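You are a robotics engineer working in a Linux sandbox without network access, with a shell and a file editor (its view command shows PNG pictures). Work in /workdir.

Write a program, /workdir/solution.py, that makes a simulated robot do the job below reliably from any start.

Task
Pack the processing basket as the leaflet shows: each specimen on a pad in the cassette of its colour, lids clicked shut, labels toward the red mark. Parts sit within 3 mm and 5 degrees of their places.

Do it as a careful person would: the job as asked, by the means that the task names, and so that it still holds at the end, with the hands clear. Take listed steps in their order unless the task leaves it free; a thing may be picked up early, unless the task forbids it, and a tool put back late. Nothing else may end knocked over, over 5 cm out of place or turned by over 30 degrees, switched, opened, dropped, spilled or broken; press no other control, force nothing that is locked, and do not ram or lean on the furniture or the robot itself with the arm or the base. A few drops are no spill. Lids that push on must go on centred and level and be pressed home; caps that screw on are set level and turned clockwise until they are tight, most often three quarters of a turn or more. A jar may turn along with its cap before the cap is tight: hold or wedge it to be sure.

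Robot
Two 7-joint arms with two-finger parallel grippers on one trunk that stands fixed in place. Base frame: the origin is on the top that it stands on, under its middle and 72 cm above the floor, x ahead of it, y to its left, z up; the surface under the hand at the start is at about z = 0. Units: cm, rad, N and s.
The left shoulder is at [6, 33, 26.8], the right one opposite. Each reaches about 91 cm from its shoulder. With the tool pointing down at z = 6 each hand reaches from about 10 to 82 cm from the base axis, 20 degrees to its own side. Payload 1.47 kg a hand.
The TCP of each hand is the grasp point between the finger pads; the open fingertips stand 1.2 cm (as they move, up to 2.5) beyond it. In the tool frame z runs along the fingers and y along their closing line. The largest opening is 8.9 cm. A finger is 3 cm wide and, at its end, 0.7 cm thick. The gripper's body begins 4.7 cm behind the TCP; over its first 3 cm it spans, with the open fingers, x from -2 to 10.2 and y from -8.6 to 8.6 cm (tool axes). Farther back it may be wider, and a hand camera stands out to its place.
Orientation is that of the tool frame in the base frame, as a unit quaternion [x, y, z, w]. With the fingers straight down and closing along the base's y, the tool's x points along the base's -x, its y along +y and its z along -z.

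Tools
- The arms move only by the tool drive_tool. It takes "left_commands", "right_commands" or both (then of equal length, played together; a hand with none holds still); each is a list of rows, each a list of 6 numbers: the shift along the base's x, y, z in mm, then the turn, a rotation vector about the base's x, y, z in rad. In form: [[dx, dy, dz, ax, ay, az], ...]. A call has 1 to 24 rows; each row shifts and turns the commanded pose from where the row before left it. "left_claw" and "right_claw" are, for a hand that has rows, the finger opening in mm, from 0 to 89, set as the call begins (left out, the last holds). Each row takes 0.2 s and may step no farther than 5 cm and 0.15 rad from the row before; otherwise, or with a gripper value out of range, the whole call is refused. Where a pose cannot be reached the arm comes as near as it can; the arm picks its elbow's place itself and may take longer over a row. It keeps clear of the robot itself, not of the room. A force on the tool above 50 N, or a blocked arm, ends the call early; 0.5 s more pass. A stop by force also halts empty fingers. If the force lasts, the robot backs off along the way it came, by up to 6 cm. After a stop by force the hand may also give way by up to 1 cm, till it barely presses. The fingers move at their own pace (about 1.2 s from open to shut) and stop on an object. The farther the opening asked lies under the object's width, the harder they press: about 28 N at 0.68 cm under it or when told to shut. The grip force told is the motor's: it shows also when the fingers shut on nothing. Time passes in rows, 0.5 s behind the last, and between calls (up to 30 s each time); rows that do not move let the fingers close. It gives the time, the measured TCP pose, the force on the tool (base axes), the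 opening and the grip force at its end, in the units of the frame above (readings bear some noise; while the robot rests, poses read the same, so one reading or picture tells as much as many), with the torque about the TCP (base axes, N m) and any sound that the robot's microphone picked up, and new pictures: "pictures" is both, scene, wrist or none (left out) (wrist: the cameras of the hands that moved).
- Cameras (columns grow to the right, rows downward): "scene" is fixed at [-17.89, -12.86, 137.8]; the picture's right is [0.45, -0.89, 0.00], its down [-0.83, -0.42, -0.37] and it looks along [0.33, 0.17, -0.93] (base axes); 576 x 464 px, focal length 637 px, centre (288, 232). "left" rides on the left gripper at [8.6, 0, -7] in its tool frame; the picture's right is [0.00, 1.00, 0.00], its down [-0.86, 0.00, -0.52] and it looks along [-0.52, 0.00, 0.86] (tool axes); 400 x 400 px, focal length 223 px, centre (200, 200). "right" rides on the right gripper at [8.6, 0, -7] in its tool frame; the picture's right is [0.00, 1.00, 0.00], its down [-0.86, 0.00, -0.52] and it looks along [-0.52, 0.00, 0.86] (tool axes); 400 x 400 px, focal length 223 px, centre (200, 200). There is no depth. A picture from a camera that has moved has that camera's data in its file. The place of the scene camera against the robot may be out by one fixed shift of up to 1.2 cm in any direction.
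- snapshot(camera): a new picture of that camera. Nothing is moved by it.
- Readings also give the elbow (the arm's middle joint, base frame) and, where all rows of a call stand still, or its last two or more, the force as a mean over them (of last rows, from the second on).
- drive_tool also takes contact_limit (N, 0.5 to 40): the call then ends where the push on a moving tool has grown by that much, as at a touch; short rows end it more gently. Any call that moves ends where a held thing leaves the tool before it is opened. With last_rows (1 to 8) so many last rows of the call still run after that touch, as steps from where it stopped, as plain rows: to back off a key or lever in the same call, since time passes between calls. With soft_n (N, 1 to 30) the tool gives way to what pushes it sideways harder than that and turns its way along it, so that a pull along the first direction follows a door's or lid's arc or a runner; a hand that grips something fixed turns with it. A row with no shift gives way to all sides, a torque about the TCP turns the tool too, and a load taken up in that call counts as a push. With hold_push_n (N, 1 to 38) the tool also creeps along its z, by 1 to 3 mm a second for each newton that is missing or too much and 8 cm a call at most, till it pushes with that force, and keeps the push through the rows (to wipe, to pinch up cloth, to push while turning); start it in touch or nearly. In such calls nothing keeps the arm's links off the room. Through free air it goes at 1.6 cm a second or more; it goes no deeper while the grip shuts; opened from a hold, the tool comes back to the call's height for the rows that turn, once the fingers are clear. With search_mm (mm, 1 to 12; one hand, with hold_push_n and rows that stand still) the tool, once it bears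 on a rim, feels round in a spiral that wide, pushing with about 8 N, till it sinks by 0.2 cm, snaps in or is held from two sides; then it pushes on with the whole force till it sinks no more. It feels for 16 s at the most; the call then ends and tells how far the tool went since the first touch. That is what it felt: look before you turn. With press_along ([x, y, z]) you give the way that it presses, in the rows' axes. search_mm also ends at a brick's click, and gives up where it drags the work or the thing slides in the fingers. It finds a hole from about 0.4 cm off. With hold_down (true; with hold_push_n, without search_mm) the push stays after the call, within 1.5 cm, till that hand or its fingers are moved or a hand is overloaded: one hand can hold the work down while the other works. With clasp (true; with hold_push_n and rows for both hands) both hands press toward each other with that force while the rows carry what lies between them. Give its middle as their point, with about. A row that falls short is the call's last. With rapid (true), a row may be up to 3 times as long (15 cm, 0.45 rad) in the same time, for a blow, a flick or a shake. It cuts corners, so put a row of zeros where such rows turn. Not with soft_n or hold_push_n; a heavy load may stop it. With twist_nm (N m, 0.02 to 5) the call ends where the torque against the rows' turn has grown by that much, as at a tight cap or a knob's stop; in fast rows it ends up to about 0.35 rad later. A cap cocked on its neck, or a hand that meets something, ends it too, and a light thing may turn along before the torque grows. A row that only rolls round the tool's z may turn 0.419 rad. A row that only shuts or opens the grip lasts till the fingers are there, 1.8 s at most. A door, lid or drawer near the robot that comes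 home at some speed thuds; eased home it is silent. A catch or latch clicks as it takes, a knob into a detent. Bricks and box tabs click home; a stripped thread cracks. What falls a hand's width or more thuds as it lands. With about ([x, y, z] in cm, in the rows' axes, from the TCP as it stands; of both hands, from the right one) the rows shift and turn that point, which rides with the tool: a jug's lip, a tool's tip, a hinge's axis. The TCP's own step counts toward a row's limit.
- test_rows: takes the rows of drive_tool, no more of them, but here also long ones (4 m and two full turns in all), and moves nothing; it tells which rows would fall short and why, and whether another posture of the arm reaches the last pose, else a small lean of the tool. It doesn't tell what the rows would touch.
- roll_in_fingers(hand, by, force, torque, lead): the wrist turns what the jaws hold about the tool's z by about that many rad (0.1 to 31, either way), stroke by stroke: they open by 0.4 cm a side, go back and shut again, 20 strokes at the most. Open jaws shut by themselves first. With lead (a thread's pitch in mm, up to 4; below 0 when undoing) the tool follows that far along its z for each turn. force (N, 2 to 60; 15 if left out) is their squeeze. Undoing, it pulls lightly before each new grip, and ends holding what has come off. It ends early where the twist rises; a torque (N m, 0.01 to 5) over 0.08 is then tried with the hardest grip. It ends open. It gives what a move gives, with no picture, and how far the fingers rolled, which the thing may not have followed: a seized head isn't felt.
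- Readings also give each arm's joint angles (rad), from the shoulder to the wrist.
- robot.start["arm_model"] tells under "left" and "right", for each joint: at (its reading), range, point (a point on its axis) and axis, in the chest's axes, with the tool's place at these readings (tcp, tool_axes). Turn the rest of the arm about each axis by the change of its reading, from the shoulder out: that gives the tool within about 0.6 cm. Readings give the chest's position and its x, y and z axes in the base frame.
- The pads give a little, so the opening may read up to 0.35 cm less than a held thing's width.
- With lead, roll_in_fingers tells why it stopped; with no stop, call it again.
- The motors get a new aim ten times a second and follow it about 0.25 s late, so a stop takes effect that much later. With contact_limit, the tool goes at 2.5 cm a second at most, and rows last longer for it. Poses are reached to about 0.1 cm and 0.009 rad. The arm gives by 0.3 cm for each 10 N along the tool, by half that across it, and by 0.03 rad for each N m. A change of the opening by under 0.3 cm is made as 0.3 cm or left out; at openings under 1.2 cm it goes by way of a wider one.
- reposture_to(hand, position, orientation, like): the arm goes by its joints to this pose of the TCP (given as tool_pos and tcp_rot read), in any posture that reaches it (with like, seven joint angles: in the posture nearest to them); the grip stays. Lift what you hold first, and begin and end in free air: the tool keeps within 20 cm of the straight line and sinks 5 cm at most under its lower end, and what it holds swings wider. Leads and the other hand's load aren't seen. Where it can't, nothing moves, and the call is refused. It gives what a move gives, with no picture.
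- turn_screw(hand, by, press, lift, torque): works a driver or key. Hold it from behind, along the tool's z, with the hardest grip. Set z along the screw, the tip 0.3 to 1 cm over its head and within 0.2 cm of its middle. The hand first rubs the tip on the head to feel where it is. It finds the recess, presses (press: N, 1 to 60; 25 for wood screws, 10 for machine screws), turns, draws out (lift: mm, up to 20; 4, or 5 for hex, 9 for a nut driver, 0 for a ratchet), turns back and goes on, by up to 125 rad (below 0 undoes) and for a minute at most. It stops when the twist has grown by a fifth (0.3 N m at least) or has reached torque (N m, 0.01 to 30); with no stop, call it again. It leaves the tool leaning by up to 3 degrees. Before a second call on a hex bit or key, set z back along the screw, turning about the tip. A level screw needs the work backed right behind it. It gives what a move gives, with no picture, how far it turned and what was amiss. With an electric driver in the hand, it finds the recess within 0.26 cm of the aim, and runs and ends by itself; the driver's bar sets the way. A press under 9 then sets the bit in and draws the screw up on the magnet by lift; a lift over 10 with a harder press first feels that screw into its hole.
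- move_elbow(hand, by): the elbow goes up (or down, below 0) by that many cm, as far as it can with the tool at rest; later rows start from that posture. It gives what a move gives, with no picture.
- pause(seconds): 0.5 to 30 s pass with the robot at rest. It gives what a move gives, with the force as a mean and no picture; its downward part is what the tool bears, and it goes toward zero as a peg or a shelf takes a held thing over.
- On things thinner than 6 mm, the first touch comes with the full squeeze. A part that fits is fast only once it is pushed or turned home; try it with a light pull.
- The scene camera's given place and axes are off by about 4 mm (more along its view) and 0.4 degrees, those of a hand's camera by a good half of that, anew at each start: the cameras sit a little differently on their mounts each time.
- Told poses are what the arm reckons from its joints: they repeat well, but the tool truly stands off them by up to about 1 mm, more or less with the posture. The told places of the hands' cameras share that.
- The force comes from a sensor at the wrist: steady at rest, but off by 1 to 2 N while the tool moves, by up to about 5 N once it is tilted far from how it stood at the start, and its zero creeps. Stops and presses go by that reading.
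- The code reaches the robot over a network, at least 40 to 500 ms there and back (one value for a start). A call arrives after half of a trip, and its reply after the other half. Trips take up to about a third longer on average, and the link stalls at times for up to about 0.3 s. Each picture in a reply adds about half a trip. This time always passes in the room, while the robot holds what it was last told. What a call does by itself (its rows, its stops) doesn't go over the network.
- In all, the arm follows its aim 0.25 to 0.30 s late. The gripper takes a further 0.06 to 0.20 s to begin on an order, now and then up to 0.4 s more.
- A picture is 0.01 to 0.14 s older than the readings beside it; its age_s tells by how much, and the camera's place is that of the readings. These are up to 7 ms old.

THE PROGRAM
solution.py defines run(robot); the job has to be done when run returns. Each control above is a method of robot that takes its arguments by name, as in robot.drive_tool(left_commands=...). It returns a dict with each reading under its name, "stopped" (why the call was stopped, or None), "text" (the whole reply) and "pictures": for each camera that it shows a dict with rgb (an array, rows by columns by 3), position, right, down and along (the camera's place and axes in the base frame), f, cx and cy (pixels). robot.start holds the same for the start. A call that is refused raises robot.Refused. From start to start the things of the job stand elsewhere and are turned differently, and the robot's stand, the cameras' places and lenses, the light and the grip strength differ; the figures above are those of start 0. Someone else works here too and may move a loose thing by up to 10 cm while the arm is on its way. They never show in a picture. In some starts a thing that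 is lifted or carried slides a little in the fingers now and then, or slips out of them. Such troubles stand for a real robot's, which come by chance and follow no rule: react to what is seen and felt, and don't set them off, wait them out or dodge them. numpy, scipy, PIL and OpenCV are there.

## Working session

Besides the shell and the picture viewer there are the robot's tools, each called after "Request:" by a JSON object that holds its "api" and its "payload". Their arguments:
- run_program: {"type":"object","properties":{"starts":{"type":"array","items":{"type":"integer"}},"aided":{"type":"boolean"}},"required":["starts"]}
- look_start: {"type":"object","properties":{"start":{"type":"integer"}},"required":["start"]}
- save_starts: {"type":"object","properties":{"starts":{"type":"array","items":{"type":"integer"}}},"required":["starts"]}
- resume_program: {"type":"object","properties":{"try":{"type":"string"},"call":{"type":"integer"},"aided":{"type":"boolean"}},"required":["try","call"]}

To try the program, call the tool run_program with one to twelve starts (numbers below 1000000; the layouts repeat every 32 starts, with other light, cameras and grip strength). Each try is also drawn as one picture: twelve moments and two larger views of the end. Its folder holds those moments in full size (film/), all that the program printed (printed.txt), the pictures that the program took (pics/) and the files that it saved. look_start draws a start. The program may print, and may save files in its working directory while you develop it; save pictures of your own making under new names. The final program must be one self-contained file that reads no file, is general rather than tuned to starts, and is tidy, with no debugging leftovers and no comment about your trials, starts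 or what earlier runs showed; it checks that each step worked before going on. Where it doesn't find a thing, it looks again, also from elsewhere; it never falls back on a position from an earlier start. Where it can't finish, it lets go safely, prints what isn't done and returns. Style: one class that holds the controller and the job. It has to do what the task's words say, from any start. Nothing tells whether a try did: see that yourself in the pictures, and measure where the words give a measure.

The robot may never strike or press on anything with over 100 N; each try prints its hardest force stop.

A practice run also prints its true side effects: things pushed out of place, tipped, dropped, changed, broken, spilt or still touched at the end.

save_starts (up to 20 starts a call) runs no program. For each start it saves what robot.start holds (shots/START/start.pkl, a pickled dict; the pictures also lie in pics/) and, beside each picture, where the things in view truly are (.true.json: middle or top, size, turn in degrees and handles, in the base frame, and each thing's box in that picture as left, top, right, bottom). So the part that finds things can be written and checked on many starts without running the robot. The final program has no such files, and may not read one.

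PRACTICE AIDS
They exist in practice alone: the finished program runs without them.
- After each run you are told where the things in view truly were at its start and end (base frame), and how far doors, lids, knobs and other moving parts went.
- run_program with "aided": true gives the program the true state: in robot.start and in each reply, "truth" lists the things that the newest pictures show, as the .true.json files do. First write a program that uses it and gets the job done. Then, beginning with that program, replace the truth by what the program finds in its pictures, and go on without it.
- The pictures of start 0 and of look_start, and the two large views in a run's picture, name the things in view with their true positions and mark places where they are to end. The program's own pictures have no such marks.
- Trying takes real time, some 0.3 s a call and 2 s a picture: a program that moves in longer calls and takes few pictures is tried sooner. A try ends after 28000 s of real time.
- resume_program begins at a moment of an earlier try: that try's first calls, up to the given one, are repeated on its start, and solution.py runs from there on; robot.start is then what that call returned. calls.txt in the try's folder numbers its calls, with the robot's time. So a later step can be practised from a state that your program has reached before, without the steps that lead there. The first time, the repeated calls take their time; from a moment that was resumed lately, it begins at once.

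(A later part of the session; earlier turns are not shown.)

```bash
cd /workdir; wc -l dev/*.py; sed -n 1,420p dev/main.py
```

```text
   100 dev/debug.py
    28 dev/e1.py
    38 dev/e2.py
    26 dev/e3.py
    31 dev/e4.py
    39 dev/e5.py
    44 dev/e6.py
    27 dev/e7.py
    13 dev/ed.py
    44 dev/exp.py
    85 dev/geo.py
    27 dev/kin.py
    16 dev/leaf.py
  1270 dev/main.py
   958 dev/main_v1.py
   968 dev/main_v2.py
  1120 dev/main_v3.py
    10 dev/mont.py
   125 dev/motion.py
    14 dev/near.py
    30 dev/off.py
    11 dev/show.py
    20 dev/t2.py
    18 dev/t3.py
    27 dev/t4.py
    16 dev/t5.py
     8 dev/t6.py
    21 dev/t_spec.py
    13 dev/top.py
    39 dev/tv1.py
    10 dev/tv2.py
    10 dev/tv3.py
   184 dev/vision.py
    49 dev/xlib.py
  5439 total
"""Packs the processing basket: two tiers of cassettes, each with pad, specimen and lid, then the cover.

Lengths are in cm, angles in rad. A pose is a 4x4 matrix; a part's frame lies in the middle of its underside.
"""
from contextlib import suppress
from itertools import chain, islice, product
from types import SimpleNamespace as Record

import cv2
import numpy as np
from numpy.linalg import inv, norm
from scipy.optimize import least_squares
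from scipy.spatial.transform import Rotation


def frame(shift=(0, 0, 0), turn=(0, 0, 0)):
    pose = np.eye(4)
    pose[:3, :3] = cv2.Rodrigues(np.array(turn, float))[0]
    pose[:3, 3] = shift
    return pose


def upright(x, y, z, yaw=0.0):
    return frame((x, y, z), (0, 0, yaw))


def raised(pose, dz):
    return upright(0, 0, dz) @ pose


def at_height(pose, z):
    return raised(pose, z - pose[2, 3])


def levelled(pose):
    return upright(*pose[:3, 3], yaw_of(pose))


def carry(pose, points):
    return np.asarray(points) @ pose[:3, :3].T + pose[:3, 3]


def turn_of(pose):
    return Rotation.from_matrix(pose[:3, :3]).as_rotvec()


def yaw_of(pose):
    return np.arctan2(-pose[0, 1], pose[1, 1])


def tilt_of(pose):
    return np.arccos(min(1.0, abs(pose[2, 2])))


def apart(a, b):
    return norm(a[:2, 3] - b[:2, 3])


def wrap(angle, period=2 * np.pi):
    return (angle + period / 2) % period - period / 2


def finger_tip(opening):
    """How far the fingertips stand beyond the TCP: the fingers swing on 5.5 cm links."""
    return np.sqrt(5.5 ** 2 - (opening / 2 - 0.89) ** 2) - 3.0


def pierce(pose, boxes, points, rays):
    """For each box and each ray from a point: at which multiples of the ray it enters and leaves the box."""
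    crossings = (boxes.reshape(-1, 1, 3, 2) - carry(inv(pose), points)[..., None]) / (rays @ pose[:3, :3] + 1e-9)[..., None]
    return crossings.min(3).max(2), crossings.max(3).min(2)


def mirrored(*boxes):
    """Boxes (x0, x1, y0, y1, z0, z1) with their mirror images in x and y."""
    return sorted({(*sorted((a * x0, a * x1)), *sorted((b * y0, b * y1)), z0, z1)
                   for x0, x1, y0, y1, z0, z1 in boxes for a in (1, -1) for b in (1, -1)})


def holes(z):
    return [(side * (1.8 + 0.95 * i), 0.95 * j, z, 0.185, 0.185)
            for side in (-1, 1) for i in range(8) for j in range(-3, 4)]


def slots(y, z):
    return [(0.4 * i - 1.8, y + 1.8 * j, z, 0.075, 0.65) for i in range(10) for j in (-1, 0, 1)]


def rack(z):
    """Floor, walls and ribs of a tier whose floor lies at z."""
    return mirrored((-9.4, 9.4, -4.15, 4.15, z - 0.3, z - 0.02), (-9.4, 9.4, 3.85, 4.15, z, z + 2.25),
                    (9.1, 9.4, -4.15, 4.15, z, z + 2.25), (1.1, 1.4, 2.65, 3.85, z, z + 1.3),
                    (6.8, 7.1, 2.65, 3.85, z, z + 1.3))


def shape(size, solids, marks=(), hull=(), cell=0.2, step=6, period=np.pi):
    """solids hide what lies behind them, marks are dark (x, y, z, half x, half y), hull gives the coloured outline;
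    cell and step (degrees) set the grain of the coarse search, period is the turn after which it fits again."""
    return Record(size=np.array(size), solids=np.array(solids), marks=np.reshape(marks, (-1, 5)),
                  hull=np.reshape(hull, (-1, 3)), cell=cell, step=np.radians(step), period=period)


SHAPES = {
    'basket': shape((18.8, 8.3, 4.0), rack(1.8) + mirrored((-0.35, 0.35, 2.35, 3.05, 1.8, 7.7)), holes(1.8),
                    cell=0.95 / 8, step=2),
    'tier': shape((18.8, 8.3, 2.6), rack(0.3), holes(0.3), cell=0.95 / 8, step=2),
    'cover': shape((18.8, 8.3, 2.8), [(-9.4, 9.4, -4.15, 4.15, 0, 0.28), (-2, 2, -0.65, 0.65, 0.3, 2.8)], holes(0.3),
                   cell=0.95 / 8, step=2),
    'cassette': shape((5.2, 7.5, 1.7),
                      [(2.3, 2.6, -2.45, 3.75, 0, 1.7), (-2.6, -2.3, -2.45, 3.75, 0, 1.7),
                       (-2.6, 2.6, 3.45, 3.75, 0, 1.7), (-2.6, 2.6, -2.45, -2.15, 0, 1.7),
                       (-2.6, 2.6, -3.1, -2.45, 0, 1.0), (-2.6, 2.6, -3.75, 3.75, 0, 0.18)], slots(0.65, 0.2),
                      [(x, y, z) for x in (-2.6, 2.6)
                       for y, z in ((3.75, 0), (3.75, 1.7), (-2.45, 1.7), (-3.75, 0.35), (-3.75, 0))],
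                      period=2 * np.pi),
    'lid': shape((5.2, 6.2, 0.6), [(-2.6, 2.6, -3.1, 3.1, 0.2, 0.58)], slots(0, 0.63), cell=0.1, step=3),
    'pad': shape((4.4, 5.4, 0.4), [(-2.2, 2.2, -2.7, 2.7, 0, 0.4)],
                 hull=[(x, y, z) for x in (-2.2, 2.2) for y in (-2.7, 2.7) for z in (0.12, 0.4)]),
    'specimen': shape((3.8, 3.8, 0.7), [(-1.7, 1.7, -1.7, 1.7, 0, 0.7)],
                      hull=[(1.87 * np.cos(a), 1.87 * np.sin(a), z) for a in np.arange(24) * np.pi / 12
                            for z in (0, 0.7)], step=360, period=2 * np.pi),
}

# Hue (typical, from, to) and saturation (from, to).
COLOURS = {'orange': (24, 8, 36, 0.5, 2), 'yellow': (48, 36, 72, 0.45, 2), 'green': (135, 75, 168, 0.22, 2),
           'teal': (191, 170, 203, 0.3, 2), 'blue': (214, 203, 240, 0.28, 2), 'red': (358, 335, 372, 0.4, 2),
           'tan': (28, 8, 50, 0.17, 0.56)}

# across: the tool's yaw on the part; width and length of what the fingers hold; tips: fingertip height over the
# underside; room: extra opening to come down with; squeeze: opening asked under the width; rests: heights of the
# table, a tray and the part's own stand; entry: height over its place where it is still clear of the basket;
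# play: height under which it has gone in; press: height of the face to press or slide it home by.
GRIPS = {
    'cassette': Record(across=np.pi / 2, width=5.2, length=7.5, tips=0.7, room=0.7, squeeze=0.7, rests=(0, 0.4),
                       entry=2.9, play=1.1, press=0.2),
    'pad': Record(across=np.pi / 2, width=4.4, length=5.4, tips=0.15, room=1.0, squeeze=0.5, rests=(0, 0.4, 1.1),
                  entry=1.3, play=0.3, press=0.4),
    'specimen': Record(across=np.pi / 2, width=3.8, length=3.8, tips=0.25, room=1.2, squeeze=0.35,
                       rests=(0, 0.4, 0.9), entry=1.3, play=0.3, press=0.7),
    'lid': Record(across=np.pi / 2, width=5.2, length=6.2, tips=0.3, room=1.0, squeeze=0.7, rests=(0, 0.4, 1.1),
                  entry=1.3, play=0.3, press=0.7),
    'tier': Record(across=0, width=8.3, length=18.8, tips=1.1, room=0.6, squeeze=0.7, rests=(0, 0.4),
                   entry=4.6, play=3.0, press=0.3),
    'cover': Record(across=0, width=1.3, length=4.0, tips=1.1, room=1.4, squeeze=0.7, rests=(0, 0.4),
                    entry=2.0, play=0.7, press=2.8),
}
INLAYS = ('pad', 'specimen')
PLATES = ('tier', 'cover')

# The leaflet's steps: kind, colour, and x and z of the place in the basket, whose red mark lies at -y.
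# For what goes into or onto a cassette, z counts from that cassette's underside.
LEAFLET = [step
           for floor, colours, plate in ((1.8, ('yellow', 'green'), ('tier', None, 0, 4.0)),
                                         (4.3, ('blue', 'orange'), ('cover', None, 0, 6.6)))
           for step in [(kind, {'pad': 'teal', 'lid': None}.get(kind, colour), x, z)
                        for kind, z in (('cassette', floor), ('pad', 0.27), ('specimen', 0.67), ('lid', 1.4))
                        for colour, x in zip(colours, (-4.1, 4.1))] + [plate]]
CAVITY_Y = 0.65

HANDS = ('left', 'right')
DOWN = frame(turn=(0, np.pi, 0))
FLANK = ((0.7, 0), (1.1, 2.5), (1.5, 3.6), (2, 4.3), (2.6, 4.9), (3.2, 5.5), (3.8, 5.8))  # finger's back: out, up
NUDGES = [(0, 0)] + [(0.085 * ring * np.sin(a), 0.085 * ring * np.cos(a))
                     for ring in (1, 2) for half in np.arange(3 * ring) * np.pi / 3 / ring for a in (half, half + np.pi)]
TRAVEL_Z = 13.0
LEVEL = (1.0, 1.0, 0.06, 0.004, 0.004, 0.1)  # slack of a fit for what stands level at a known height
LOOSE = (1.0, 1.0, 0.6, 0.1, 0.1, 0.1)
ASKEW = (1.0, 1.0, 1.0, 0.3, 0.3, 0.3)


def part(kind, colour=None, pose=np.eye(4), astray=False, stuck=False):
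    """astray: it may lie at any height and slant near the pose; stuck: it would not go home from there."""
    return Record(kind=kind, colour=colour, shape=SHAPES[kind], pose=pose, astray=astray, stuck=stuck)


class Setback(Exception):
    """A step did not work."""


class BasketPacker:
    def __init__(self, robot):
        self.robot = robot
        self.state = dict(robot.start)
        self.arms = robot.start['arm_model']
        self.aim = {hand: self.tool(hand) for hand in HANDS}
        self.mount = {hand: np.eye(4) for hand in HANDS}
        self.parked = set()
        self.held = None                # the part in the fingers; its pose is in the tool frame
        self.bench = None
        self.basket = None
        self.packed = [part('basket')]  # poses in the basket's frame, from the bottom up
        self.sightings = []             # loose parts as last seen
        self.tray_yaw = 0.0

    # ------------------------------------------------------------------ kinematics

    @staticmethod
    def other(hand):
        return HANDS[hand == 'left']

    def tool(self, hand):
        return frame(self.state[hand + '_tool_pos'], Rotation.from_quat(self.state[hand + '_tcp_rot']).as_rotvec())

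    def width(self, hand):
        return self.state[hand + '_width']

    def joints(self, hand):
        return np.array(self.state[hand + '_joint angles'])

    def polar(self, hand, pose):
        """Distance and bearing of a pose from the hand's shoulder."""
        x, y = pose[:2, 3] - self.arms[hand]['point'][0][:2]
        return np.hypot(x, y), np.arctan2(y, x)

    def outward(self, hand, distance, bearing, z):
        """The tool pointing down at a place about the shoulder, its camera away from it."""
        x, y, _ = self.arms[hand]['point'][0]
        return upright(x, y, z, bearing) @ upright(distance, 0, 0, np.pi) @ DOWN

    def twist(self, hand, pose):
        return wrap(yaw_of(pose) - self.polar(hand, pose)[1] - np.pi)

    def roll_sense(self, hand):
        arm = self.arms[hand]
        return -np.sign(np.dot(arm['axis'][6], arm['tool_axes'][2]))

    def forward(self, hand, joints):
        arm = self.arms[hand]
        link, points, axes = frame(self.state['chest position']), [], []
        for point, axis, angle in zip(arm['point'], arm['axis'], joints - arm['at']):
            points.append(carry(link, point))
            axes.append(link[:3, :3] @ axis)
            link = link @ frame(point, np.multiply(axis, angle)) @ frame(np.negative(point))
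        tool = frame(arm['tcp'])
        tool[:3, :3] = np.transpose(arm['tool_axes'])
        return link @ tool, np.array(points), np.array(axes)

    def inverse(self, hand, pose, joints):
        low, high = np.transpose(self.arms[hand]['range']) + [[0.02], [-0.02]]
        joints = np.clip(joints, low, high)
        for _ in range(40):
            tool, points, axes = self.forward(hand, joints)
            error = np.r_[(pose - tool)[:3, 3] / 30, turn_of(pose @ inv(tool))]
            if abs(error).max() < 2e-3:
                return joints
            jacobian = np.c_[np.cross(axes, tool[:3, 3] - points) / 30, axes].T
            for _ in range(2):
                step = jacobian.T @ np.linalg.solve(jacobian @ jacobian.T + 1e-4 * np.eye(6), error)
                jacobian = jacobian * ~((joints <= low) & (step < 0) | (joints >= high) & (step > 0))
            joints = np.clip(joints + step * min(1, 0.5 / abs(step).max()), low, high)
        return None

    def posture(self, hand, pose, wrist):
        """Joint angles with the elbow up, or None. wrist is 0 for the usual posture and 1 or -1 for those
        with the wrist turned over, which reach closer to the shoulder."""
        sense = self.roll_sense(hand)
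        roll = wrap(sense * self.twist(hand, pose) - np.pi * wrist)
        seed = (-sense * self.polar(hand, pose)[1], 0, 0, 2.3, 2.9 * wrist, -0.8 if wrist else 0.8)
        for last in (roll, -roll)[:1 + (abs(roll) > 2.8)]:
            joints = self.inverse(hand, pose, seed + (last,))
            if joints is not None and self.wrist(joints) == wrist:
                return joints
        return None

    @staticmethod
    def wrist(joints):
        return int(np.sign(joints[4])) if joints[5] < 0 else 0

    def plans(self, hand, poses):
        """(strain, joint angles at the first pose) for each posture that serves all the poses, the easiest first.
        The wrist never turns over with a part in the fingers."""
        plans, now = [], self.wrist(self.joints(hand))
        for wrist in (now,) if self.held else (0, 1, -1):
            postures = [self.posture(hand, pose, wrist) for pose in poses]
            if all(joints is not None for joints in postures):
                strain = max(3 * abs(np.sin(joints[4])) + 3 * max(0, 1.2 - joints[3]) for joints in postures)
                plans.append((strain + abs(wrist) + 0.2 * (wrist != now), postures[0]))
        return sorted(plans, key=lambda plan: plan[0])

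    def overhang(self, pose):
        """How far the tool or its camera stands out beyond the trays, toward the walls."""
        return max(0, (carry(inv(self.bench) @ pose, [(0, 0, 0), (10, 0, -6)])[:, :2] - (40, 43)).max())

    def crowding(self, hand, pose):
        """How near the tool comes to the robot's body, the table and the walls; its camera is best on the robot's side."""
        own, other = (self.arms[side]['point'][0][:2] for side in (hand, self.other(hand)))
        back, camera = carry(pose, [(0, y, -8.5) for y in (0, -3, 3)])[:, :2], carry(pose, (10, 0, -6))[:2]
        lowest = carry(pose, [(x, y, -4.7) for x, y in ((10, -3), (10, 3), (-3, -7), (-3, 7))])[:, 2].min()
        room = min(norm(camera - post) for post in ((0, 0), own))
        if min(norm(back - own, axis=1).min() - 12.9, norm(back[0] - other) - 18, room - 9, lowest - 2.5) < 0 \
                or pose[2, 2] > -0.6:
            return np.inf
        return ((max(0, 17 - room) + max(0, 28 - norm(back[0] - other))) / 2 + max(0, norm(back[0] - own) - 45) / 6
                + self.overhang(pose) / 2 + norm(camera) / 50 + 6 * tilt_of(pose) ** 2)

    def strain(self, hand, *poses):
        """How awkward it is for the hand to serve the poses with one posture."""
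        crowding = sum(self.crowding(hand, pose) for pose in poses)
        plans = crowding < np.inf and self.plans(hand, poses)
        return crowding + plans[0][0] if plans else np.inf

    # ------------------------------------------------------------------ motion

    @staticmethod
    def between(start, goal, step=3.5):
        """Poses along a straight line."""
        shift, turn = (goal - start)[:3, 3], turn_of(goal @ inv(start))
        count = max(1, int(np.ceil(max(norm(shift) / step, norm(turn) / 0.14))))
        return [frame(start[:3, 3] + shift * k, turn * k) @ frame(turn=turn_of(start))
                for k in np.arange(1, count + 1) / count]

    def rows(self, hand, path):
        return [np.r_[(b - a)[:3, 3] * 10, turn_of(b @ inv(a))].tolist() for a, b in zip([self.aim[hand]] + path, path)]

    def arrive(self, hand, reply, goal):
        """Takes in the reply to a move; False if it ended early."""
        self.state.update({'heard': None, **reply})
        self.parked.discard(hand)
        whole = not reply['stopped'] and 'short' not in reply['text']
        self.aim[hand] = goal if whole and goal is not None else self.tool(hand)
        self.check_hold(hand)
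        return whole

    def drive(self, hand, path, **options):
        for first in range(0, len(path), 24):
            piece = path[first:first + 24]
            reply = self.robot.drive_tool(**{hand + '_commands': self.rows(hand, piece)}, **options)
            if not self.arrive(hand, reply, None if 'hold_push_n' in options else piece[-1]):
                return False
        return True

    def move(self, hand, goal, step=3.5):
        if not self.drive(hand, self.between(self.aim[hand], goal, step) + [goal]):
            raise Setback(f'the {hand} hand was stopped on its way')

    def feel(self, hand, goal, step=0.15, force=3):
        """Moves slowly to the goal; True if something is touched before."""
        return not self.drive(hand, self.between(self.aim[hand], goal, step), contact_limit=force)

    def set_opening(self, hand, opening):
        if abs(self.width(hand) - min(8.9, opening)) > 0.15:
            self.drive(hand, [self.aim[hand]], **{hand + '_claw': min(89.0, opening * 10)})

    def reachable(self, hand, path):
        return not path or 'fall short' not in self.robot.test_rows(**{hand + '_commands': self.rows(hand, path)})['text']

    def swing(self, hand, joints, goal=None):
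        """Goes by the joints; between two postures with the same wrist the tool stays level and does not sink."""
        goal = self.forward(hand, joints)[0] if goal is None else goal
        try:
            reply = self.robot.reposture_to(hand=hand, position=goal[:3, 3].tolist(), like=joints.tolist(),
                                            orientation=Rotation.from_matrix(goal[:3, :3]).as_quat().tolist())
        except self.robot.Refused:
            return False
        if not self.arrive(hand, reply, goal):
            raise Setback(f'the {hand} hand was stopped on its way')
        return True

    def glide(self, hand, joints, goal, splits=2):
        """Swings to the goal; where a held part would be tilted on the way, it goes by level halfway poses."""
        if self.swing(hand, joints, goal):
            return True
        if not (self.held and splits):
            return False
        half = (self.joints(hand) + joints) / 2
        lean = sum(turn_of(inv(levelled(pose) @ DOWN) @ pose) for pose in (self.aim[hand], goal)) / 2
        middle = levelled(self.forward(hand, half)[0]) @ DOWN @ frame(turn=lean)
        middle = at_height(middle, (self.aim[hand] + goal)[2, 3] / 2)
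        half = self.inverse(hand, middle, half)
        return half is not None and self.glide(hand, half, middle, splits - 1) and self.glide(hand, joints, goal, splits - 1)

    def turn_wrist(self, hand, wrist):
        """Changes the wrist's posture in small steps near the shoulder, where the tool has room to swing."""
        while (now := self.wrist(self.joints(hand))) != wrist:
            gate = self.outward(hand, 22, np.clip(self.polar(hand, self.aim[hand])[1], -0.4, 0.4), TRAVEL_Z + 3)
            ends = [self.posture(hand, gate, side) for side in (now, 0 if now else wrist)]
            if not all(self.swing(hand, joints) for joints in np.linspace(*ends, 4)):
                return False
        return True

    def stand_off(self, hand, joints):
        """From a posture close to the shoulder, goes to the like one farther out, where the hand can turn."""
        pose = self.forward(hand, joints)[0]
        distance, bearing = self.polar(hand, pose)
        if distance < 20:
            pose = frame((23 - distance) * np.array([np.cos(bearing), np.sin(bearing), 0])) @ pose
            if (joints := self.inverse(hand, pose, joints)) is not None:
                self.swing(hand, joints)

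    def above(self, pose, least=0):
        """The tool drawn back along its axis until it is clear of everything."""
        height = TRAVEL_Z + 5 * tilt_of(pose) + 2 * bool(self.held and self.held.kind in PLATES)
        return pose @ upright(0, 0, -max(least, (height - pose[2, 3]) / np.cos(tilt_of(pose))))

    def rise(self, hand, least=0):
        goal = self.above(self.aim[hand], least)
        if goal[2, 3] > self.aim[hand][2, 3] + 0.2:
            self.move(hand, goal)

    def travel(self, hand, goal, then=(), later=()):
        """Goes to a pose above everything, in a posture that also serves for the poses that follow then and later."""
        for _, joints in self.plans(hand, [goal, *then, *later]):
            self.rise(hand)
            if abs(joints - self.joints(hand))[4:].max() > 0.8:
                self.stand_off(hand, self.joints(hand))
                if not self.turn_wrist(hand, self.wrist(joints)):
                    continue
                self.stand_off(hand, joints)
            if self.glide(hand, joints, goal) and self.reachable(hand, list(then)):
                return True
        return False

    def park(self, hand):
        """Takes the hand as far to its own side as the walls allow."""
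        if hand not in self.parked:
            side = 1 if hand == 'left' else -1
            self.travel(hand, min((self.outward(hand, 26, side * bearing, 30) for bearing in np.arange(0.5, -0.6, -0.1)),
                                  key=self.overhang))
            self.parked.add(hand)
```

```bash
cd /workdir; sed -n 420,850p dev/main.py
```

```text
    def make_way(self, hand):
        self.park(self.other(hand))

    # ------------------------------------------------------------------ pictures

    def look(self, camera):
        """A white-balanced picture with maps of its dark marks and its colours."""
        picture = self.robot.snapshot(camera=camera)['pictures'][camera]
        rgb = picture['rgb'].astype('f4') + 1
        level = rgb.mean(2)
        rgb /= np.median((rgb / level[..., None])[(level > 45) & (level < 235)], 0)
        rgb = cv2.GaussianBlur(rgb, (0, 0), 0.5)
        grey = rgb.mean(2)
        band = cv2.GaussianBlur(grey, (0, 0), 3) - grey
        dark = band / np.sqrt(cv2.GaussianBlur(band ** 2, (0, 0), 5) + (2 + 0.03 * grey) ** 2)
        maps = {'grey': grey, 'dark': np.clip(dark, -1.5, 1.5)}
        hue, saturation, value = cv2.split(cv2.cvtColor(cv2.GaussianBlur(rgb, (0, 0), 0.6), cv2.COLOR_RGB2HSV))
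        for name, (_, low, high, least, most) in COLOURS.items():
            vivid = np.clip(np.minimum(saturation - least, most - saturation) * 10 + 0.5, 0, 1)
            maps[name] = ((hue - low) % 360 < high - low) * (value > 22) * vivid
        axes = np.transpose([picture['right'], picture['down'], picture['along']])
        told = frame(picture['position'], Rotation.from_matrix(axes).as_rotvec())
        lens = np.array([[picture['f'], 0, picture['cx'] - 0.5], [0, picture['f'], picture['cy'] - 0.5], [0, 0, 1]])
        view = Record(rgb=rgb, maps=maps, told=told, eye=told, lens=lens)
        if camera in HANDS:
            half, tip = self.width(camera) / 2, finger_tip(self.width(camera))
            fingers = mirrored((-1.5, 1.5, half - 0.1, half + 1.1, tip - 5, tip), (-2, 2, half + 0.4, 8, -6, tip - 3.2))
            view.eye, view.tool = told @ self.mount[camera], self.tool(camera)
            view.gripper = np.array(fingers + [(-2, 6.8, -9, 9, -9, -6.6)])
        return view

    @staticmethod
    def project(view, points):
        seen = carry(inv(view.eye), points) @ view.lens.T
        return seen[..., :2] / np.maximum(seen[..., 2:], 1e-3)

    def sample(self, view, image, points):
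        pixels = self.project(view, points).astype('f4').reshape(len(points), -1, 2)
        return cv2.remap(image, pixels, None, cv2.INTER_LINEAR).reshape(points.shape[:-1])

    def visible(self, view, points, parts):
        """Which points lie in the picture, hidden neither by the parts nor by the gripper."""
        pixels = self.project(view, points)
        seen = ((pixels > 3) & (pixels < np.array(view.rgb.shape[1::-1]) - 4)).all(1)
        for pose, boxes in [(p.pose, p.shape.solids) for p in parts] + [(view.tool, view.gripper)]:
            enter, leave = pierce(pose, boxes, points, view.eye[:3, 3] - points)
            seen &= ~((enter < leave) & (leave > 0.004) & (enter < 1)).any(0)
        return seen

    @staticmethod
    def placed(parts, pose):
        return [Record(**{**vars(p), 'pose': pose @ p.pose}) for p in parts]

    @staticmethod
    def template(parts):
        """The look of a stack of parts from above: weights on the picture's maps, each at its height."""
        cell = parts[0].shape.cell
        nx, ny = np.ceil((parts[0].shape.size[:2] / 2 + 0.9) / cell).astype(int)
        grid = np.dstack(np.meshgrid(np.arange(-nx, nx + 1) * cell, np.arange(-ny, ny + 1) * cell, 0))
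        open_above, layers = np.ones(grid.shape[:2], bool), {}
        for p in reversed(parts):
            x, y, _ = np.moveaxis(carry(inv(p.pose), grid + [0, 0, p.pose[2, 3]]), 2, 0)
            length, breadth, height = p.shape.size
            ring = p.kind == 'specimen'
            outside = np.hypot(x, y) - length / 2 if ring else np.maximum(abs(x) - length / 2, abs(y) - breadth / 2)
            if len(p.shape.marks) and cell < 0.15:
                ink = sum(np.clip((hx - abs(x - mx)) / cell + 0.5, 0, 1) * np.clip((hy - abs(y - my)) / cell + 0.5, 0, 1)
                          for mx, my, _, hx, hy in p.shape.marks)
                plate = open_above & (outside < (0 if p.kind == 'lid' else -0.4))
                if (ink * plate).sum() > 1:
                    key = 'dark', round(p.pose[2, 3] + p.shape.marks[0, 2], 1)
                    layers[key] = layers.get(key, 0) + (ink - ink[plate].mean()) * plate
            around = (outside > 0.3) & (outside < 0.9)
            for colour, low, high in ((p.colour, -0.45, 0), ('tan', -9, -0.5)) if ring else ((p.colour, -9, 0),):
                inside = open_above & (low < outside) & (outside < high)
                if colour and inside.sum() * cell ** 2 > 3:
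                    key = colour, round(p.pose[2, 3] + 0.7 * height, 1)
                    layers[key] = layers.get(key, 0) + (inside / inside.sum() - around / around.sum()) * 4 / cell ** 2
            open_above &= outside > 0
        total = sum(weights[weights > 0].sum() for weights in layers.values())
        return [(name, z, (weights / total).astype('f4')) for (name, z), weights in layers.items()]

    def search(self, views, parts, guess, radius, spread, count=1):
        """The best (score, pose) matches within radius and spread (rad) of the guess, in its plane."""
        base, layers = parts[0].shape, self.template(parts)
        cell, gap = base.cell, 0.8 * base.size[:2].min()
        reach = int(radius / cell)
        ny, nx = np.array(layers[0][2].shape) // 2 + reach
        matches = []
        for turn in np.arange(-int(spread / base.step), int(spread / base.step) + 1) * base.step:
            pose, scores = guess @ upright(0, 0, 0, turn), 0
            for name, z, weights in layers:
                plane = pose @ [[cell, 0, -nx * cell], [0, cell, -ny * cell], [0, 0, z], [0, 0, 1]]
                flat = sum(cv2.warpPerspective(view.maps[name], view.lens @ (inv(view.eye) @ plane)[:3],
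                                               (2 * nx + 1, 2 * ny + 1), flags=cv2.INTER_LINEAR | cv2.WARP_INVERSE_MAP)
                           for view in views)
                scores = scores + cv2.matchTemplate(flat, weights, cv2.TM_CCORR) / len(views)
            for _ in range(count):
                _, score, _, (u, v) = cv2.minMaxLoc(scores)
                matches.append((score, pose @ upright((u - reach) * cell, (v - reach) * cell, 0)))
                cv2.circle(scores, (u, v), int(gap / cell), -9, -1)
        best = []
        for score, pose in sorted(matches, key=lambda match: -match[0]):
            if len(best) < count and all(apart(pose, other) > gap for _, other in best):
                best.append((score, pose))
        return best

    @staticmethod
    def tint(colour, against=None):
        """Weights on red, green and blue that show a colour and ignore grey and the colour against which it lies."""
        def chroma(name):
            rgb = cv2.cvtColor(np.float32([[[COLOURS[name][0], 1, 1]]]), cv2.COLOR_HSV2RGB)[0, 0]
            return (rgb - rgb.mean()) / norm(rgb - rgb.mean())
        weights = chroma(colour)
        if against:
            weights = weights - max(0, weights @ chroma(against)) * chroma(against)
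        return weights / (weights @ chroma(colour))

    def outline(self, view, p):
        """Points on a part's outline as the camera sees it, with the directions across and along it."""
        corners = carry(p.pose, p.shape.hull)
        ring = corners[cv2.convexHull(self.project(view, corners).astype('f4'), returnPoints=False)[:, 0]]
        points, along = [], []
        for a, b in zip(ring, np.roll(ring, -1, 0)):
            count = int(norm(b - a) / 0.42)
            points += [a + (b - a) * (k + 0.5) / count for k in range(count)]
            along += [(b - a) / norm(b - a)] * count
        points, along = np.reshape(points, (-1, 3)), np.reshape(along, (-1, 3))
        across = np.cross(along, points - view.eye[:3, 3])
        across *= (np.sign(((points - corners.mean(0)) * across).sum(1)) / norm(across, axis=1))[:, None]
        return points, across, 0.12 * along

    def probe(self, view, image, points, across, along, half, span):
        """Scans across marks of a given half width, or across outlines (half = 0).

        Each row holds the expected point, the pixel where it was found, the picture's direction across it and a weight.
        """
        offsets = np.linspace(-span, span, 21)

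        def profile(shift):
            lines = points[:, None] + across[:, None] * (offsets + shift)[:, None]
            return self.sample(view, image, lines[:, :, None] + along[:, None, None] * [[-1], [0], [1]]).mean(2)

        if half:
            light = profile(half + 0.07) + profile(-half - 0.07)
            contrast = (light - profile(half - 0.07) - profile(0.07 - half)) / (light.mean(1, keepdims=True) + 10)
        else:
            inner = profile(-0.06)
            contrast = (inner - profile(0.06)) / (abs(np.percentile(inner, 75)) + 15)
        peak = contrast.argmax(1).clip(1, len(offsets) - 2)
        before, top, after = (contrast[np.arange(len(points)), peak + k] for k in (-1, 0, 1))
        nudge = np.clip((after - before) / (4 * top - 2 * before - 2 * after + 1e-6), -1, 1)
        found = points + across * (offsets[peak] + nudge * span / 10)[:, None]
        pixels = self.project(view, found)
        tangent = self.project(view, found + 0.1 * along) - pixels
        weight = (top >= np.maximum(before, after)) * (top > 0.05) * np.clip(top / max(np.median(top), 0.1), 0, 1)
        return np.c_[points, pixels, tangent[:, ::-1] * [1, -1] / norm(tangent, axis=1)[:, None], weight]

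    def measure(self, view, parts, span, around, against):
        """Probes the parts' visible marks; the outline serves where there are none, and for a wide span."""
        rows = [np.zeros((0, 8))]
        for p in parts:
            marks = p.shape.marks
            if len(marks) and (span < 0.3 or not p.colour):
                points = carry(p.pose, marks[:, :3])
                for axis in (0, 1):
                    half, across = marks[0, 3 + axis], p.pose[None, :3, axis]
                    along = p.pose[None, :3, 1 - axis] * marks[0, 4 - axis] / 2
                    seen = np.all([self.visible(view, points + side * across * (half + 0.08), parts + around)
                                   for side in (1, -1)], 0)
                    if seen.any():
                        rows.append(self.probe(view, view.maps['grey'], points[seen], across, along, half,
                                               min(span, 2.5 * half)))
            elif len(parts) == 1:
                points, across, along = self.outline(view, p)
                seen = self.visible(view, points + 0.05 * across, around)
                if seen.any():
                    rows.append(self.probe(view, view.rgb @ self.tint(p.colour, against), points[seen], across[seen],
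                                           along[seen], 0, span))
        return np.vstack(rows)

    def fit(self, views, parts, pose, slack, around=(), against=None):
        """Refines a pose by robust least squares; slack is how far it may shift and turn in its own axes.

        The result has the pose, and the count and share of the probes that agree with it.
        """
        rough = parts[0].kind == 'specimen'
        noise, slack = (1.5 if rough else 0.3), np.r_[slack, 0.03 if rough else 1e-5]
        slack[3:] *= (0.2, 0.2, 0.01, 1) if rough else 1
        start, change = pose, np.zeros(7)
        for span in (0.5, 0.35, 0.2, 0.2) if parts[0].colour else (0.28, 0.2):
            found = [self.measure(view, self.placed(parts, pose), span, list(around), against) for view in views]
            local = [carry(inv(pose), rows[:, :3]) for rows in found]
            weight = np.concatenate([rows[:, 7] for rows in found])

            def errors(x):
                moved = start @ frame(x[:3], x[3:6]) @ np.diag([1 + x[6], 1 + x[6], 1, 1])
                return np.concatenate([((self.project(view, carry(moved, points)) - rows[:, 3:5]) * rows[:, 5:7]).sum(1)
                                       for view, points, rows in zip(views, local, found)])

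            for width in np.maximum((12 * span, 5 * span, 0), 2 * noise):
                error = errors(change)
                slopes = np.array([errors(change + step) - error for step in 1e-4 * np.eye(7)]) / 1e-4
                trust = weight / (1 + (error / width) ** 2) / (3 * noise ** 2)
                change = change - np.linalg.solve(slopes * trust @ slopes.T + np.diag(slack ** -2.0),
                                                  slopes * trust @ error + change / slack ** 2)
            pose = start @ frame(change[:3], change[3:6])
        agree = (weight > 0) & (abs(errors(change)) < 2.5 * noise)
        return Record(pose=pose, count=agree.sum(), probes=len(agree), share=agree.sum() / max(len(agree), 12))

    def lock(self, views, parts, pose, slack, around=(), against=None):
        """A fit that has not slipped by a row of holes or slots: it moves on while a neighbouring one is better."""
        best = self.fit(views, parts, pose, slack, around, against)
        pitch = 0.4 if parts[0].kind in ('cassette', 'lid') else 0.95
        for _ in range(4 if parts[0].colour is None and best.share > 0.4 else 0):
            fits = [self.fit(views, parts, best.pose @ upright(x * pitch, y * pitch, 0), slack, around)
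                    for x, y in ((1, 0), (-1, 0), (0, 1), (0, -1))]
            rival = max(fits, key=lambda fit: 3 * fit.count - 2 * fit.probes)
            if 3 * (rival.count - best.count) <= 2 * (rival.probes - best.probes):
                break
            best = rival
        return best

    # ------------------------------------------------------------------ finding things

    def looks_right(self, view, item, pose):
        """Tells apart the things whose marks or outlines are alike."""
        def mean(image, points):
            return self.sample(view, image, carry(pose, points)).mean()

        if item.kind == 'specimen':
            rim, (low, high) = item.shape.hull[1::2], COLOURS[item.colour][1:3]
            ink = np.float32([[[mean(channel, rim) for channel in cv2.split(view.rgb)]]])
            return low < cv2.cvtColor(ink, cv2.COLOR_RGB2HSV)[0, 0, 0] < high \
                and mean(view.maps['tan'], rim * (0.5, 0.5, 1)) > 0.4
        if item.kind == 'lid':
            return sum(mean(view.maps[colour], item.shape.marks[:, :3]) for colour in COLOURS.keys() - {'tan'}) < 0.5
        if item.kind in PLATES:
            handle = mean(view.maps['grey'], [(x, y, 2.6) for x in (-1.2, 0, 1.2) for y in (-0.2, 0.2)])
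            plate = mean(view.maps['grey'], [(x, y, 0.3) for x in (-4.2, -3.2, 3.2, 4.2) for y in (-1.4, 1.4)])
            return (handle < 0.6 * plate) == (item.kind == 'cover')
        return True

    def in_basket(self, pose):
        return self.basket is not None and (abs(carry(inv(self.basket), pose[:3, 3])[:2]) < (9, 4)).all()

    def detect(self, view, item, centre, radius):
        """Poses of parts like this one that lie flat within radius of a point on the table, the surest first."""
        if item.kind in PLATES + ('basket',):
            matches = self.search([view], [part('tier')], upright(*centre, 0.9), radius, np.pi / 2, 3)
            fits = [self.lock([view], [part('tier')], pose, LOOSE[:3] + (0.03, 0.03, 0.1))
                    for score, pose in matches if score > 0.3]
            poses = [fit.pose for fit in fits if fit.share > 0.6 and fit.count > 40]
            if item.kind == 'basket':
                return [raised(pose, -1.5) for pose in poses if pose[2, 3] > 1]
        else:
            guess = upright(*centre, GRIPS[item.kind].rests[-1], self.tray_yaw)
            matches = self.search([view], [part(item.kind, item.colour)], guess, radius, np.pi / 2, 5)
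            poses = [pose for score, pose in matches if score > {'lid': 0.85, 'specimen': 0.42}.get(item.kind, 0.6)]
        return [pose for pose in poses if self.looks_right(view, item, pose) and not self.in_basket(pose)]

    def stations(self, kind):
        """Hands and poses to look over the bench from, first where this kind most likely lies."""
        tray = {'basket': -5, 'cassette': 24, 'tier': 24, 'cover': 24}.get(kind, -34)
        for x, y in sorted(product((9, -5), (24, -5, -34, -55)), key=lambda spot: abs(spot[1] - tray)):
            spot = self.bench @ upright(x, y, 0)
            hand = min(HANDS, key=lambda hand: self.polar(hand, spot)[0])
            distance, bearing = self.polar(hand, spot)
            if distance < 45:
                yield hand, self.outward(hand, max(distance + 8, 22), bearing, 28)
            else:
                yield hand, self.outward(hand, min(distance - 4, 64), bearing, 24) @ upright(0, 0, 0, 2.8)

    def survey(self, kind, colour):
        """Yields loose parts of one kind: first those seen before, then what shows from one station after another."""
        def known():
            while match := next((p for p in self.sightings if (p.kind, p.colour) == (kind, colour)), None):
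                self.sightings = [p for p in self.sightings if p is not match]
                yield match

        yield from known()
        for hand, station in 2 * list(self.stations(kind)):
            self.make_way(hand)
            if self.overhang(station) < 3 and self.travel(hand, station):
                view = self.look(hand)
                poses = self.detect(view, part(kind, colour), carry(view.tool, (-4, 0, 0))[:2], 30)
                self.sightings += [part(kind, colour, pose) for pose in poses
                                   if ((inv(self.bench) @ pose)[:2, 3] < (32, 52)).all()]
                yield from known()

    def confirm(self, views, item, pose, slack=LOOSE):
        """The fit of a loose part near a pose, or None if the views do not bear it out."""
        turns = (0, np.pi) if item.kind == 'cassette' else (0,)
        fit = max((self.lock(views, [part(item.kind, item.colour)], pose @ upright(0, 0, 0, turn), slack,
                             self.placed(self.packed, self.basket)) for turn in turns), key=lambda fit: fit.count)
        sound = fit.share > 0.75 and fit.count > 18 and -0.4 < fit.pose[2, 3] < 9
        return fit if sound and self.looks_right(views[0], item, fit.pose) else None

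    def recognise(self, views, item):
        """The fit of a part that still lies about as it was last seen, or None."""
        return self.confirm(views, item, self.search(views, [part(item.kind, item.colour)], item.pose, 2, 0.15)[0][1])

    def inspect(self, view, item):
        """Updates a loose part's pose from a close view: as it was last seen, or else lying flat nearby."""
        fit = self.recognise([view], item)
        if not fit:
            poses = sorted(self.detect(view, item, item.pose[:2, 3], 13), key=lambda pose: apart(pose, item.pose))
            fit = next(filter(None, (self.confirm([view], item, pose) for pose in poses)), None)
        if fit:
            item.pose = self.resting(item, fit.pose)
            self.sightings = [p for p in self.sightings if p.kind != item.kind or apart(p.pose, item.pose) > 2]
        return bool(fit)

    def seek(self, views, item):
        """The fit of a part at any height and slant near its pose, or None; like parts that lie as before don't count."""
        others = [p.pose for p in self.placed(self.packed, self.basket) + self.sightings
                  if (p.kind, p.colour) == (item.kind, item.colour) and apart(p.pose, item.pose) < 17
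                  and (fit := self.recognise(views, p)) and abs((fit.pose - p.pose)[2, 3]) < 0.3]
        alone, half = [part(item.kind, item.colour)], item.shape.size[:2].min() / 2
        for slant, ways in ((0, 1), (0.27, 6), (0.55, 12), (0.85, 16)):
            planes = [frame((*item.pose[:2, 3], z), slant * np.array([np.cos(a), np.sin(a), 0]))
                      @ upright(0, 0, 0, self.tray_yaw)
                      for z in np.arange(0.2 + half * np.sin(slant), 9 if apart(item.pose, self.basket) < 20 else 4, 0.8)
                      for a in np.arange(ways) * 2 * np.pi / ways]
            matches = [(score, pose) for plane in planes for score, pose in self.search(views, alone, plane, 10, np.pi / 2, 3)
                       if score > 0.25 and all(apart(pose, other) > 3 for other in others)]
            fits = [self.confirm(views, item, pose, ASKEW) for _, pose in sorted(matches, key=lambda m: -m[0])[:8]]
            if any(fits):
                return max(filter(None, fits), key=lambda fit: fit.count)
        return None

    def examine(self, item):
        """Updates the pose of a part that is astray from a pair of views, if need be from the other side too."""
        ways = [(hand, upright(*item.pose[:2, 3], 16, yaw_of(self.aim[hand]) + k * np.pi / 4) @ DOWN @ upright(-2, 0, 0))
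                for hand in HANDS for k in range(8)]
        ways = sorted(((self.strain(*way) + 2 * (way[0] in self.parked), *way) for way in ways), key=lambda way: way[0])
        behind = next(way for way in ways if abs(wrap(yaw_of(way[2]) - yaw_of(ways[0][2]))) > 2)
        for strain, item.hand, pose in (ways[0], behind):
            self.make_way(item.hand)
            sides = (side for side in (4, -4, 0, 8, -8) if strain < np.inf and self.travel(item.hand, pose @ upright(0, side, 0)))
            views = [self.look(item.hand) for _ in islice(sides, 2)]
            if views and (fit := self.seek(views, item)):
                item.pose = self.resting(item, fit.pose)
                return True
        return False

    def track_basket(self, view, around=(), wide=True):
        """Updates the basket's pose from a view; False if it does not show."""
        for radius, spread in ((1.5, 0.08), (13, np.pi / 2))[:1 + wide]:
            pose = self.search([view], self.packed, upright(*self.basket[:2, 3], 0, yaw_of(self.basket)), radius, spread)
            fit = self.lock([view], self.packed, pose[0][1], LEVEL, around)
            if fit.share > 0.7 and fit.count > 15:
                self.basket = fit.pose
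                return True
        return False

    def find_bench(self):
        """Lays a frame between the tray of the pads and that of the cassettes, with y toward the latter.
        A tray that the scene camera does not show is looked for in front of its arm."""
        view = self.look('scene')

        def middle(hand, kind, colours):
            spots = [pose[:2, 3] for colour in colours
                     for pose in self.detect(view, part(kind, colour), (45, 0), 60)[:4 // len(colours)]]
            return np.median(spots or [self.outward(hand, 18, 0, 0)[:2, 3]], 0)

        right, left = middle('right', 'pad', ['teal']), middle('left', 'cassette', ['yellow', 'blue', 'orange'])
        self.bench = upright(*(left + right) / 2, 0, np.arctan2(right[0] - left[0], left[1] - right[1]))
        self.tray_yaw = yaw_of(self.bench) - np.pi / 2

    def find_basket(self):
        for seen in self.survey('basket', None):
            self.basket = seen.pose
            if all(self.calibrate(hand) for hand in HANDS[::-1]):
                return
        raise Setback('the basket was not found')

    def calibrate(self, hand):
        """Circles over the basket to learn how the camera sits on the hand, and on which side the red mark is."""
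        self.make_way(hand)
        self.set_opening(hand, 8.9)
        for _ in range(4):
            views, poses = [], []
            distance, bearing = self.polar(hand, self.basket)
            for twist in np.radians((-135, -45, 45, 135)):
                if self.travel(hand, self.outward(hand, distance, bearing, TRAVEL_Z) @ upright(0, 0, 0, -twist)):
                    view = self.look(hand)
                    if not self.track_basket(view):
                        break
                    views.append(view)
                    poses.append(self.fit([view], self.packed, self.basket, LOOSE).pose)
                    if apart(poses[0], poses[-1]) > 1.5:
                        break
            if len(views) > 2 and self.solve_mount(hand, views, poses) and self.read_mark(views):
                return True
        return False

    def solve_mount(self, hand, views, poses):
        corners = [(x, y, 1.8) for x in (-6, 6) for y in (-3, 3)]

        def errors(x):
            true = carry(upright(x[6], x[7], 0, x[8]), corners)
            seen = [carry(view.told @ frame(x[:3], x[3:6]) @ inv(view.eye) @ pose, corners)
                    for view, pose in zip(views, poses)]
            return np.r_[np.ravel(seen - true) / 0.06, x[:3] / 0.25, x[3:6] / 0.0045]

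        solution = least_squares(errors, np.r_[np.zeros(6), self.basket[:2, 3], yaw_of(self.basket)])
        if np.sqrt(np.mean(solution.fun ** 2)) > 1.5:
            return False
        x = solution.x
        self.mount[hand], self.basket = frame(x[:3], x[3:6]), upright(x[6], x[7], 0, x[8])
        for view in views:
            view.eye = view.told @ self.mount[hand]
        return True

    def read_mark(self, views):
        """Turns the basket's frame so that the red mark lies at -y."""
        strip = [(x, -y, 0.7) for x in np.linspace(-1.8, 1.8, 9) for y in (4.3, 4.5, 4.7)]
        turned = self.basket @ upright(0, 0, 0, np.pi)
        here, there = (max(self.sample(view, view.maps['red'], carry(pose, strip)).mean() for view in views)
                       for pose in (self.basket, turned))
        if there > here:
            self.basket = turned
        return max(here, there) > 2 * min(here, there) + 0.1

    # ------------------------------------------------------------------ picking

    def headroom(self, item, pose, width):
        """How far back along its axis the tool must stay for its fingers to clear the table and the basket."""
        half = (width + GRIPS[item.kind].room) / 2
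```

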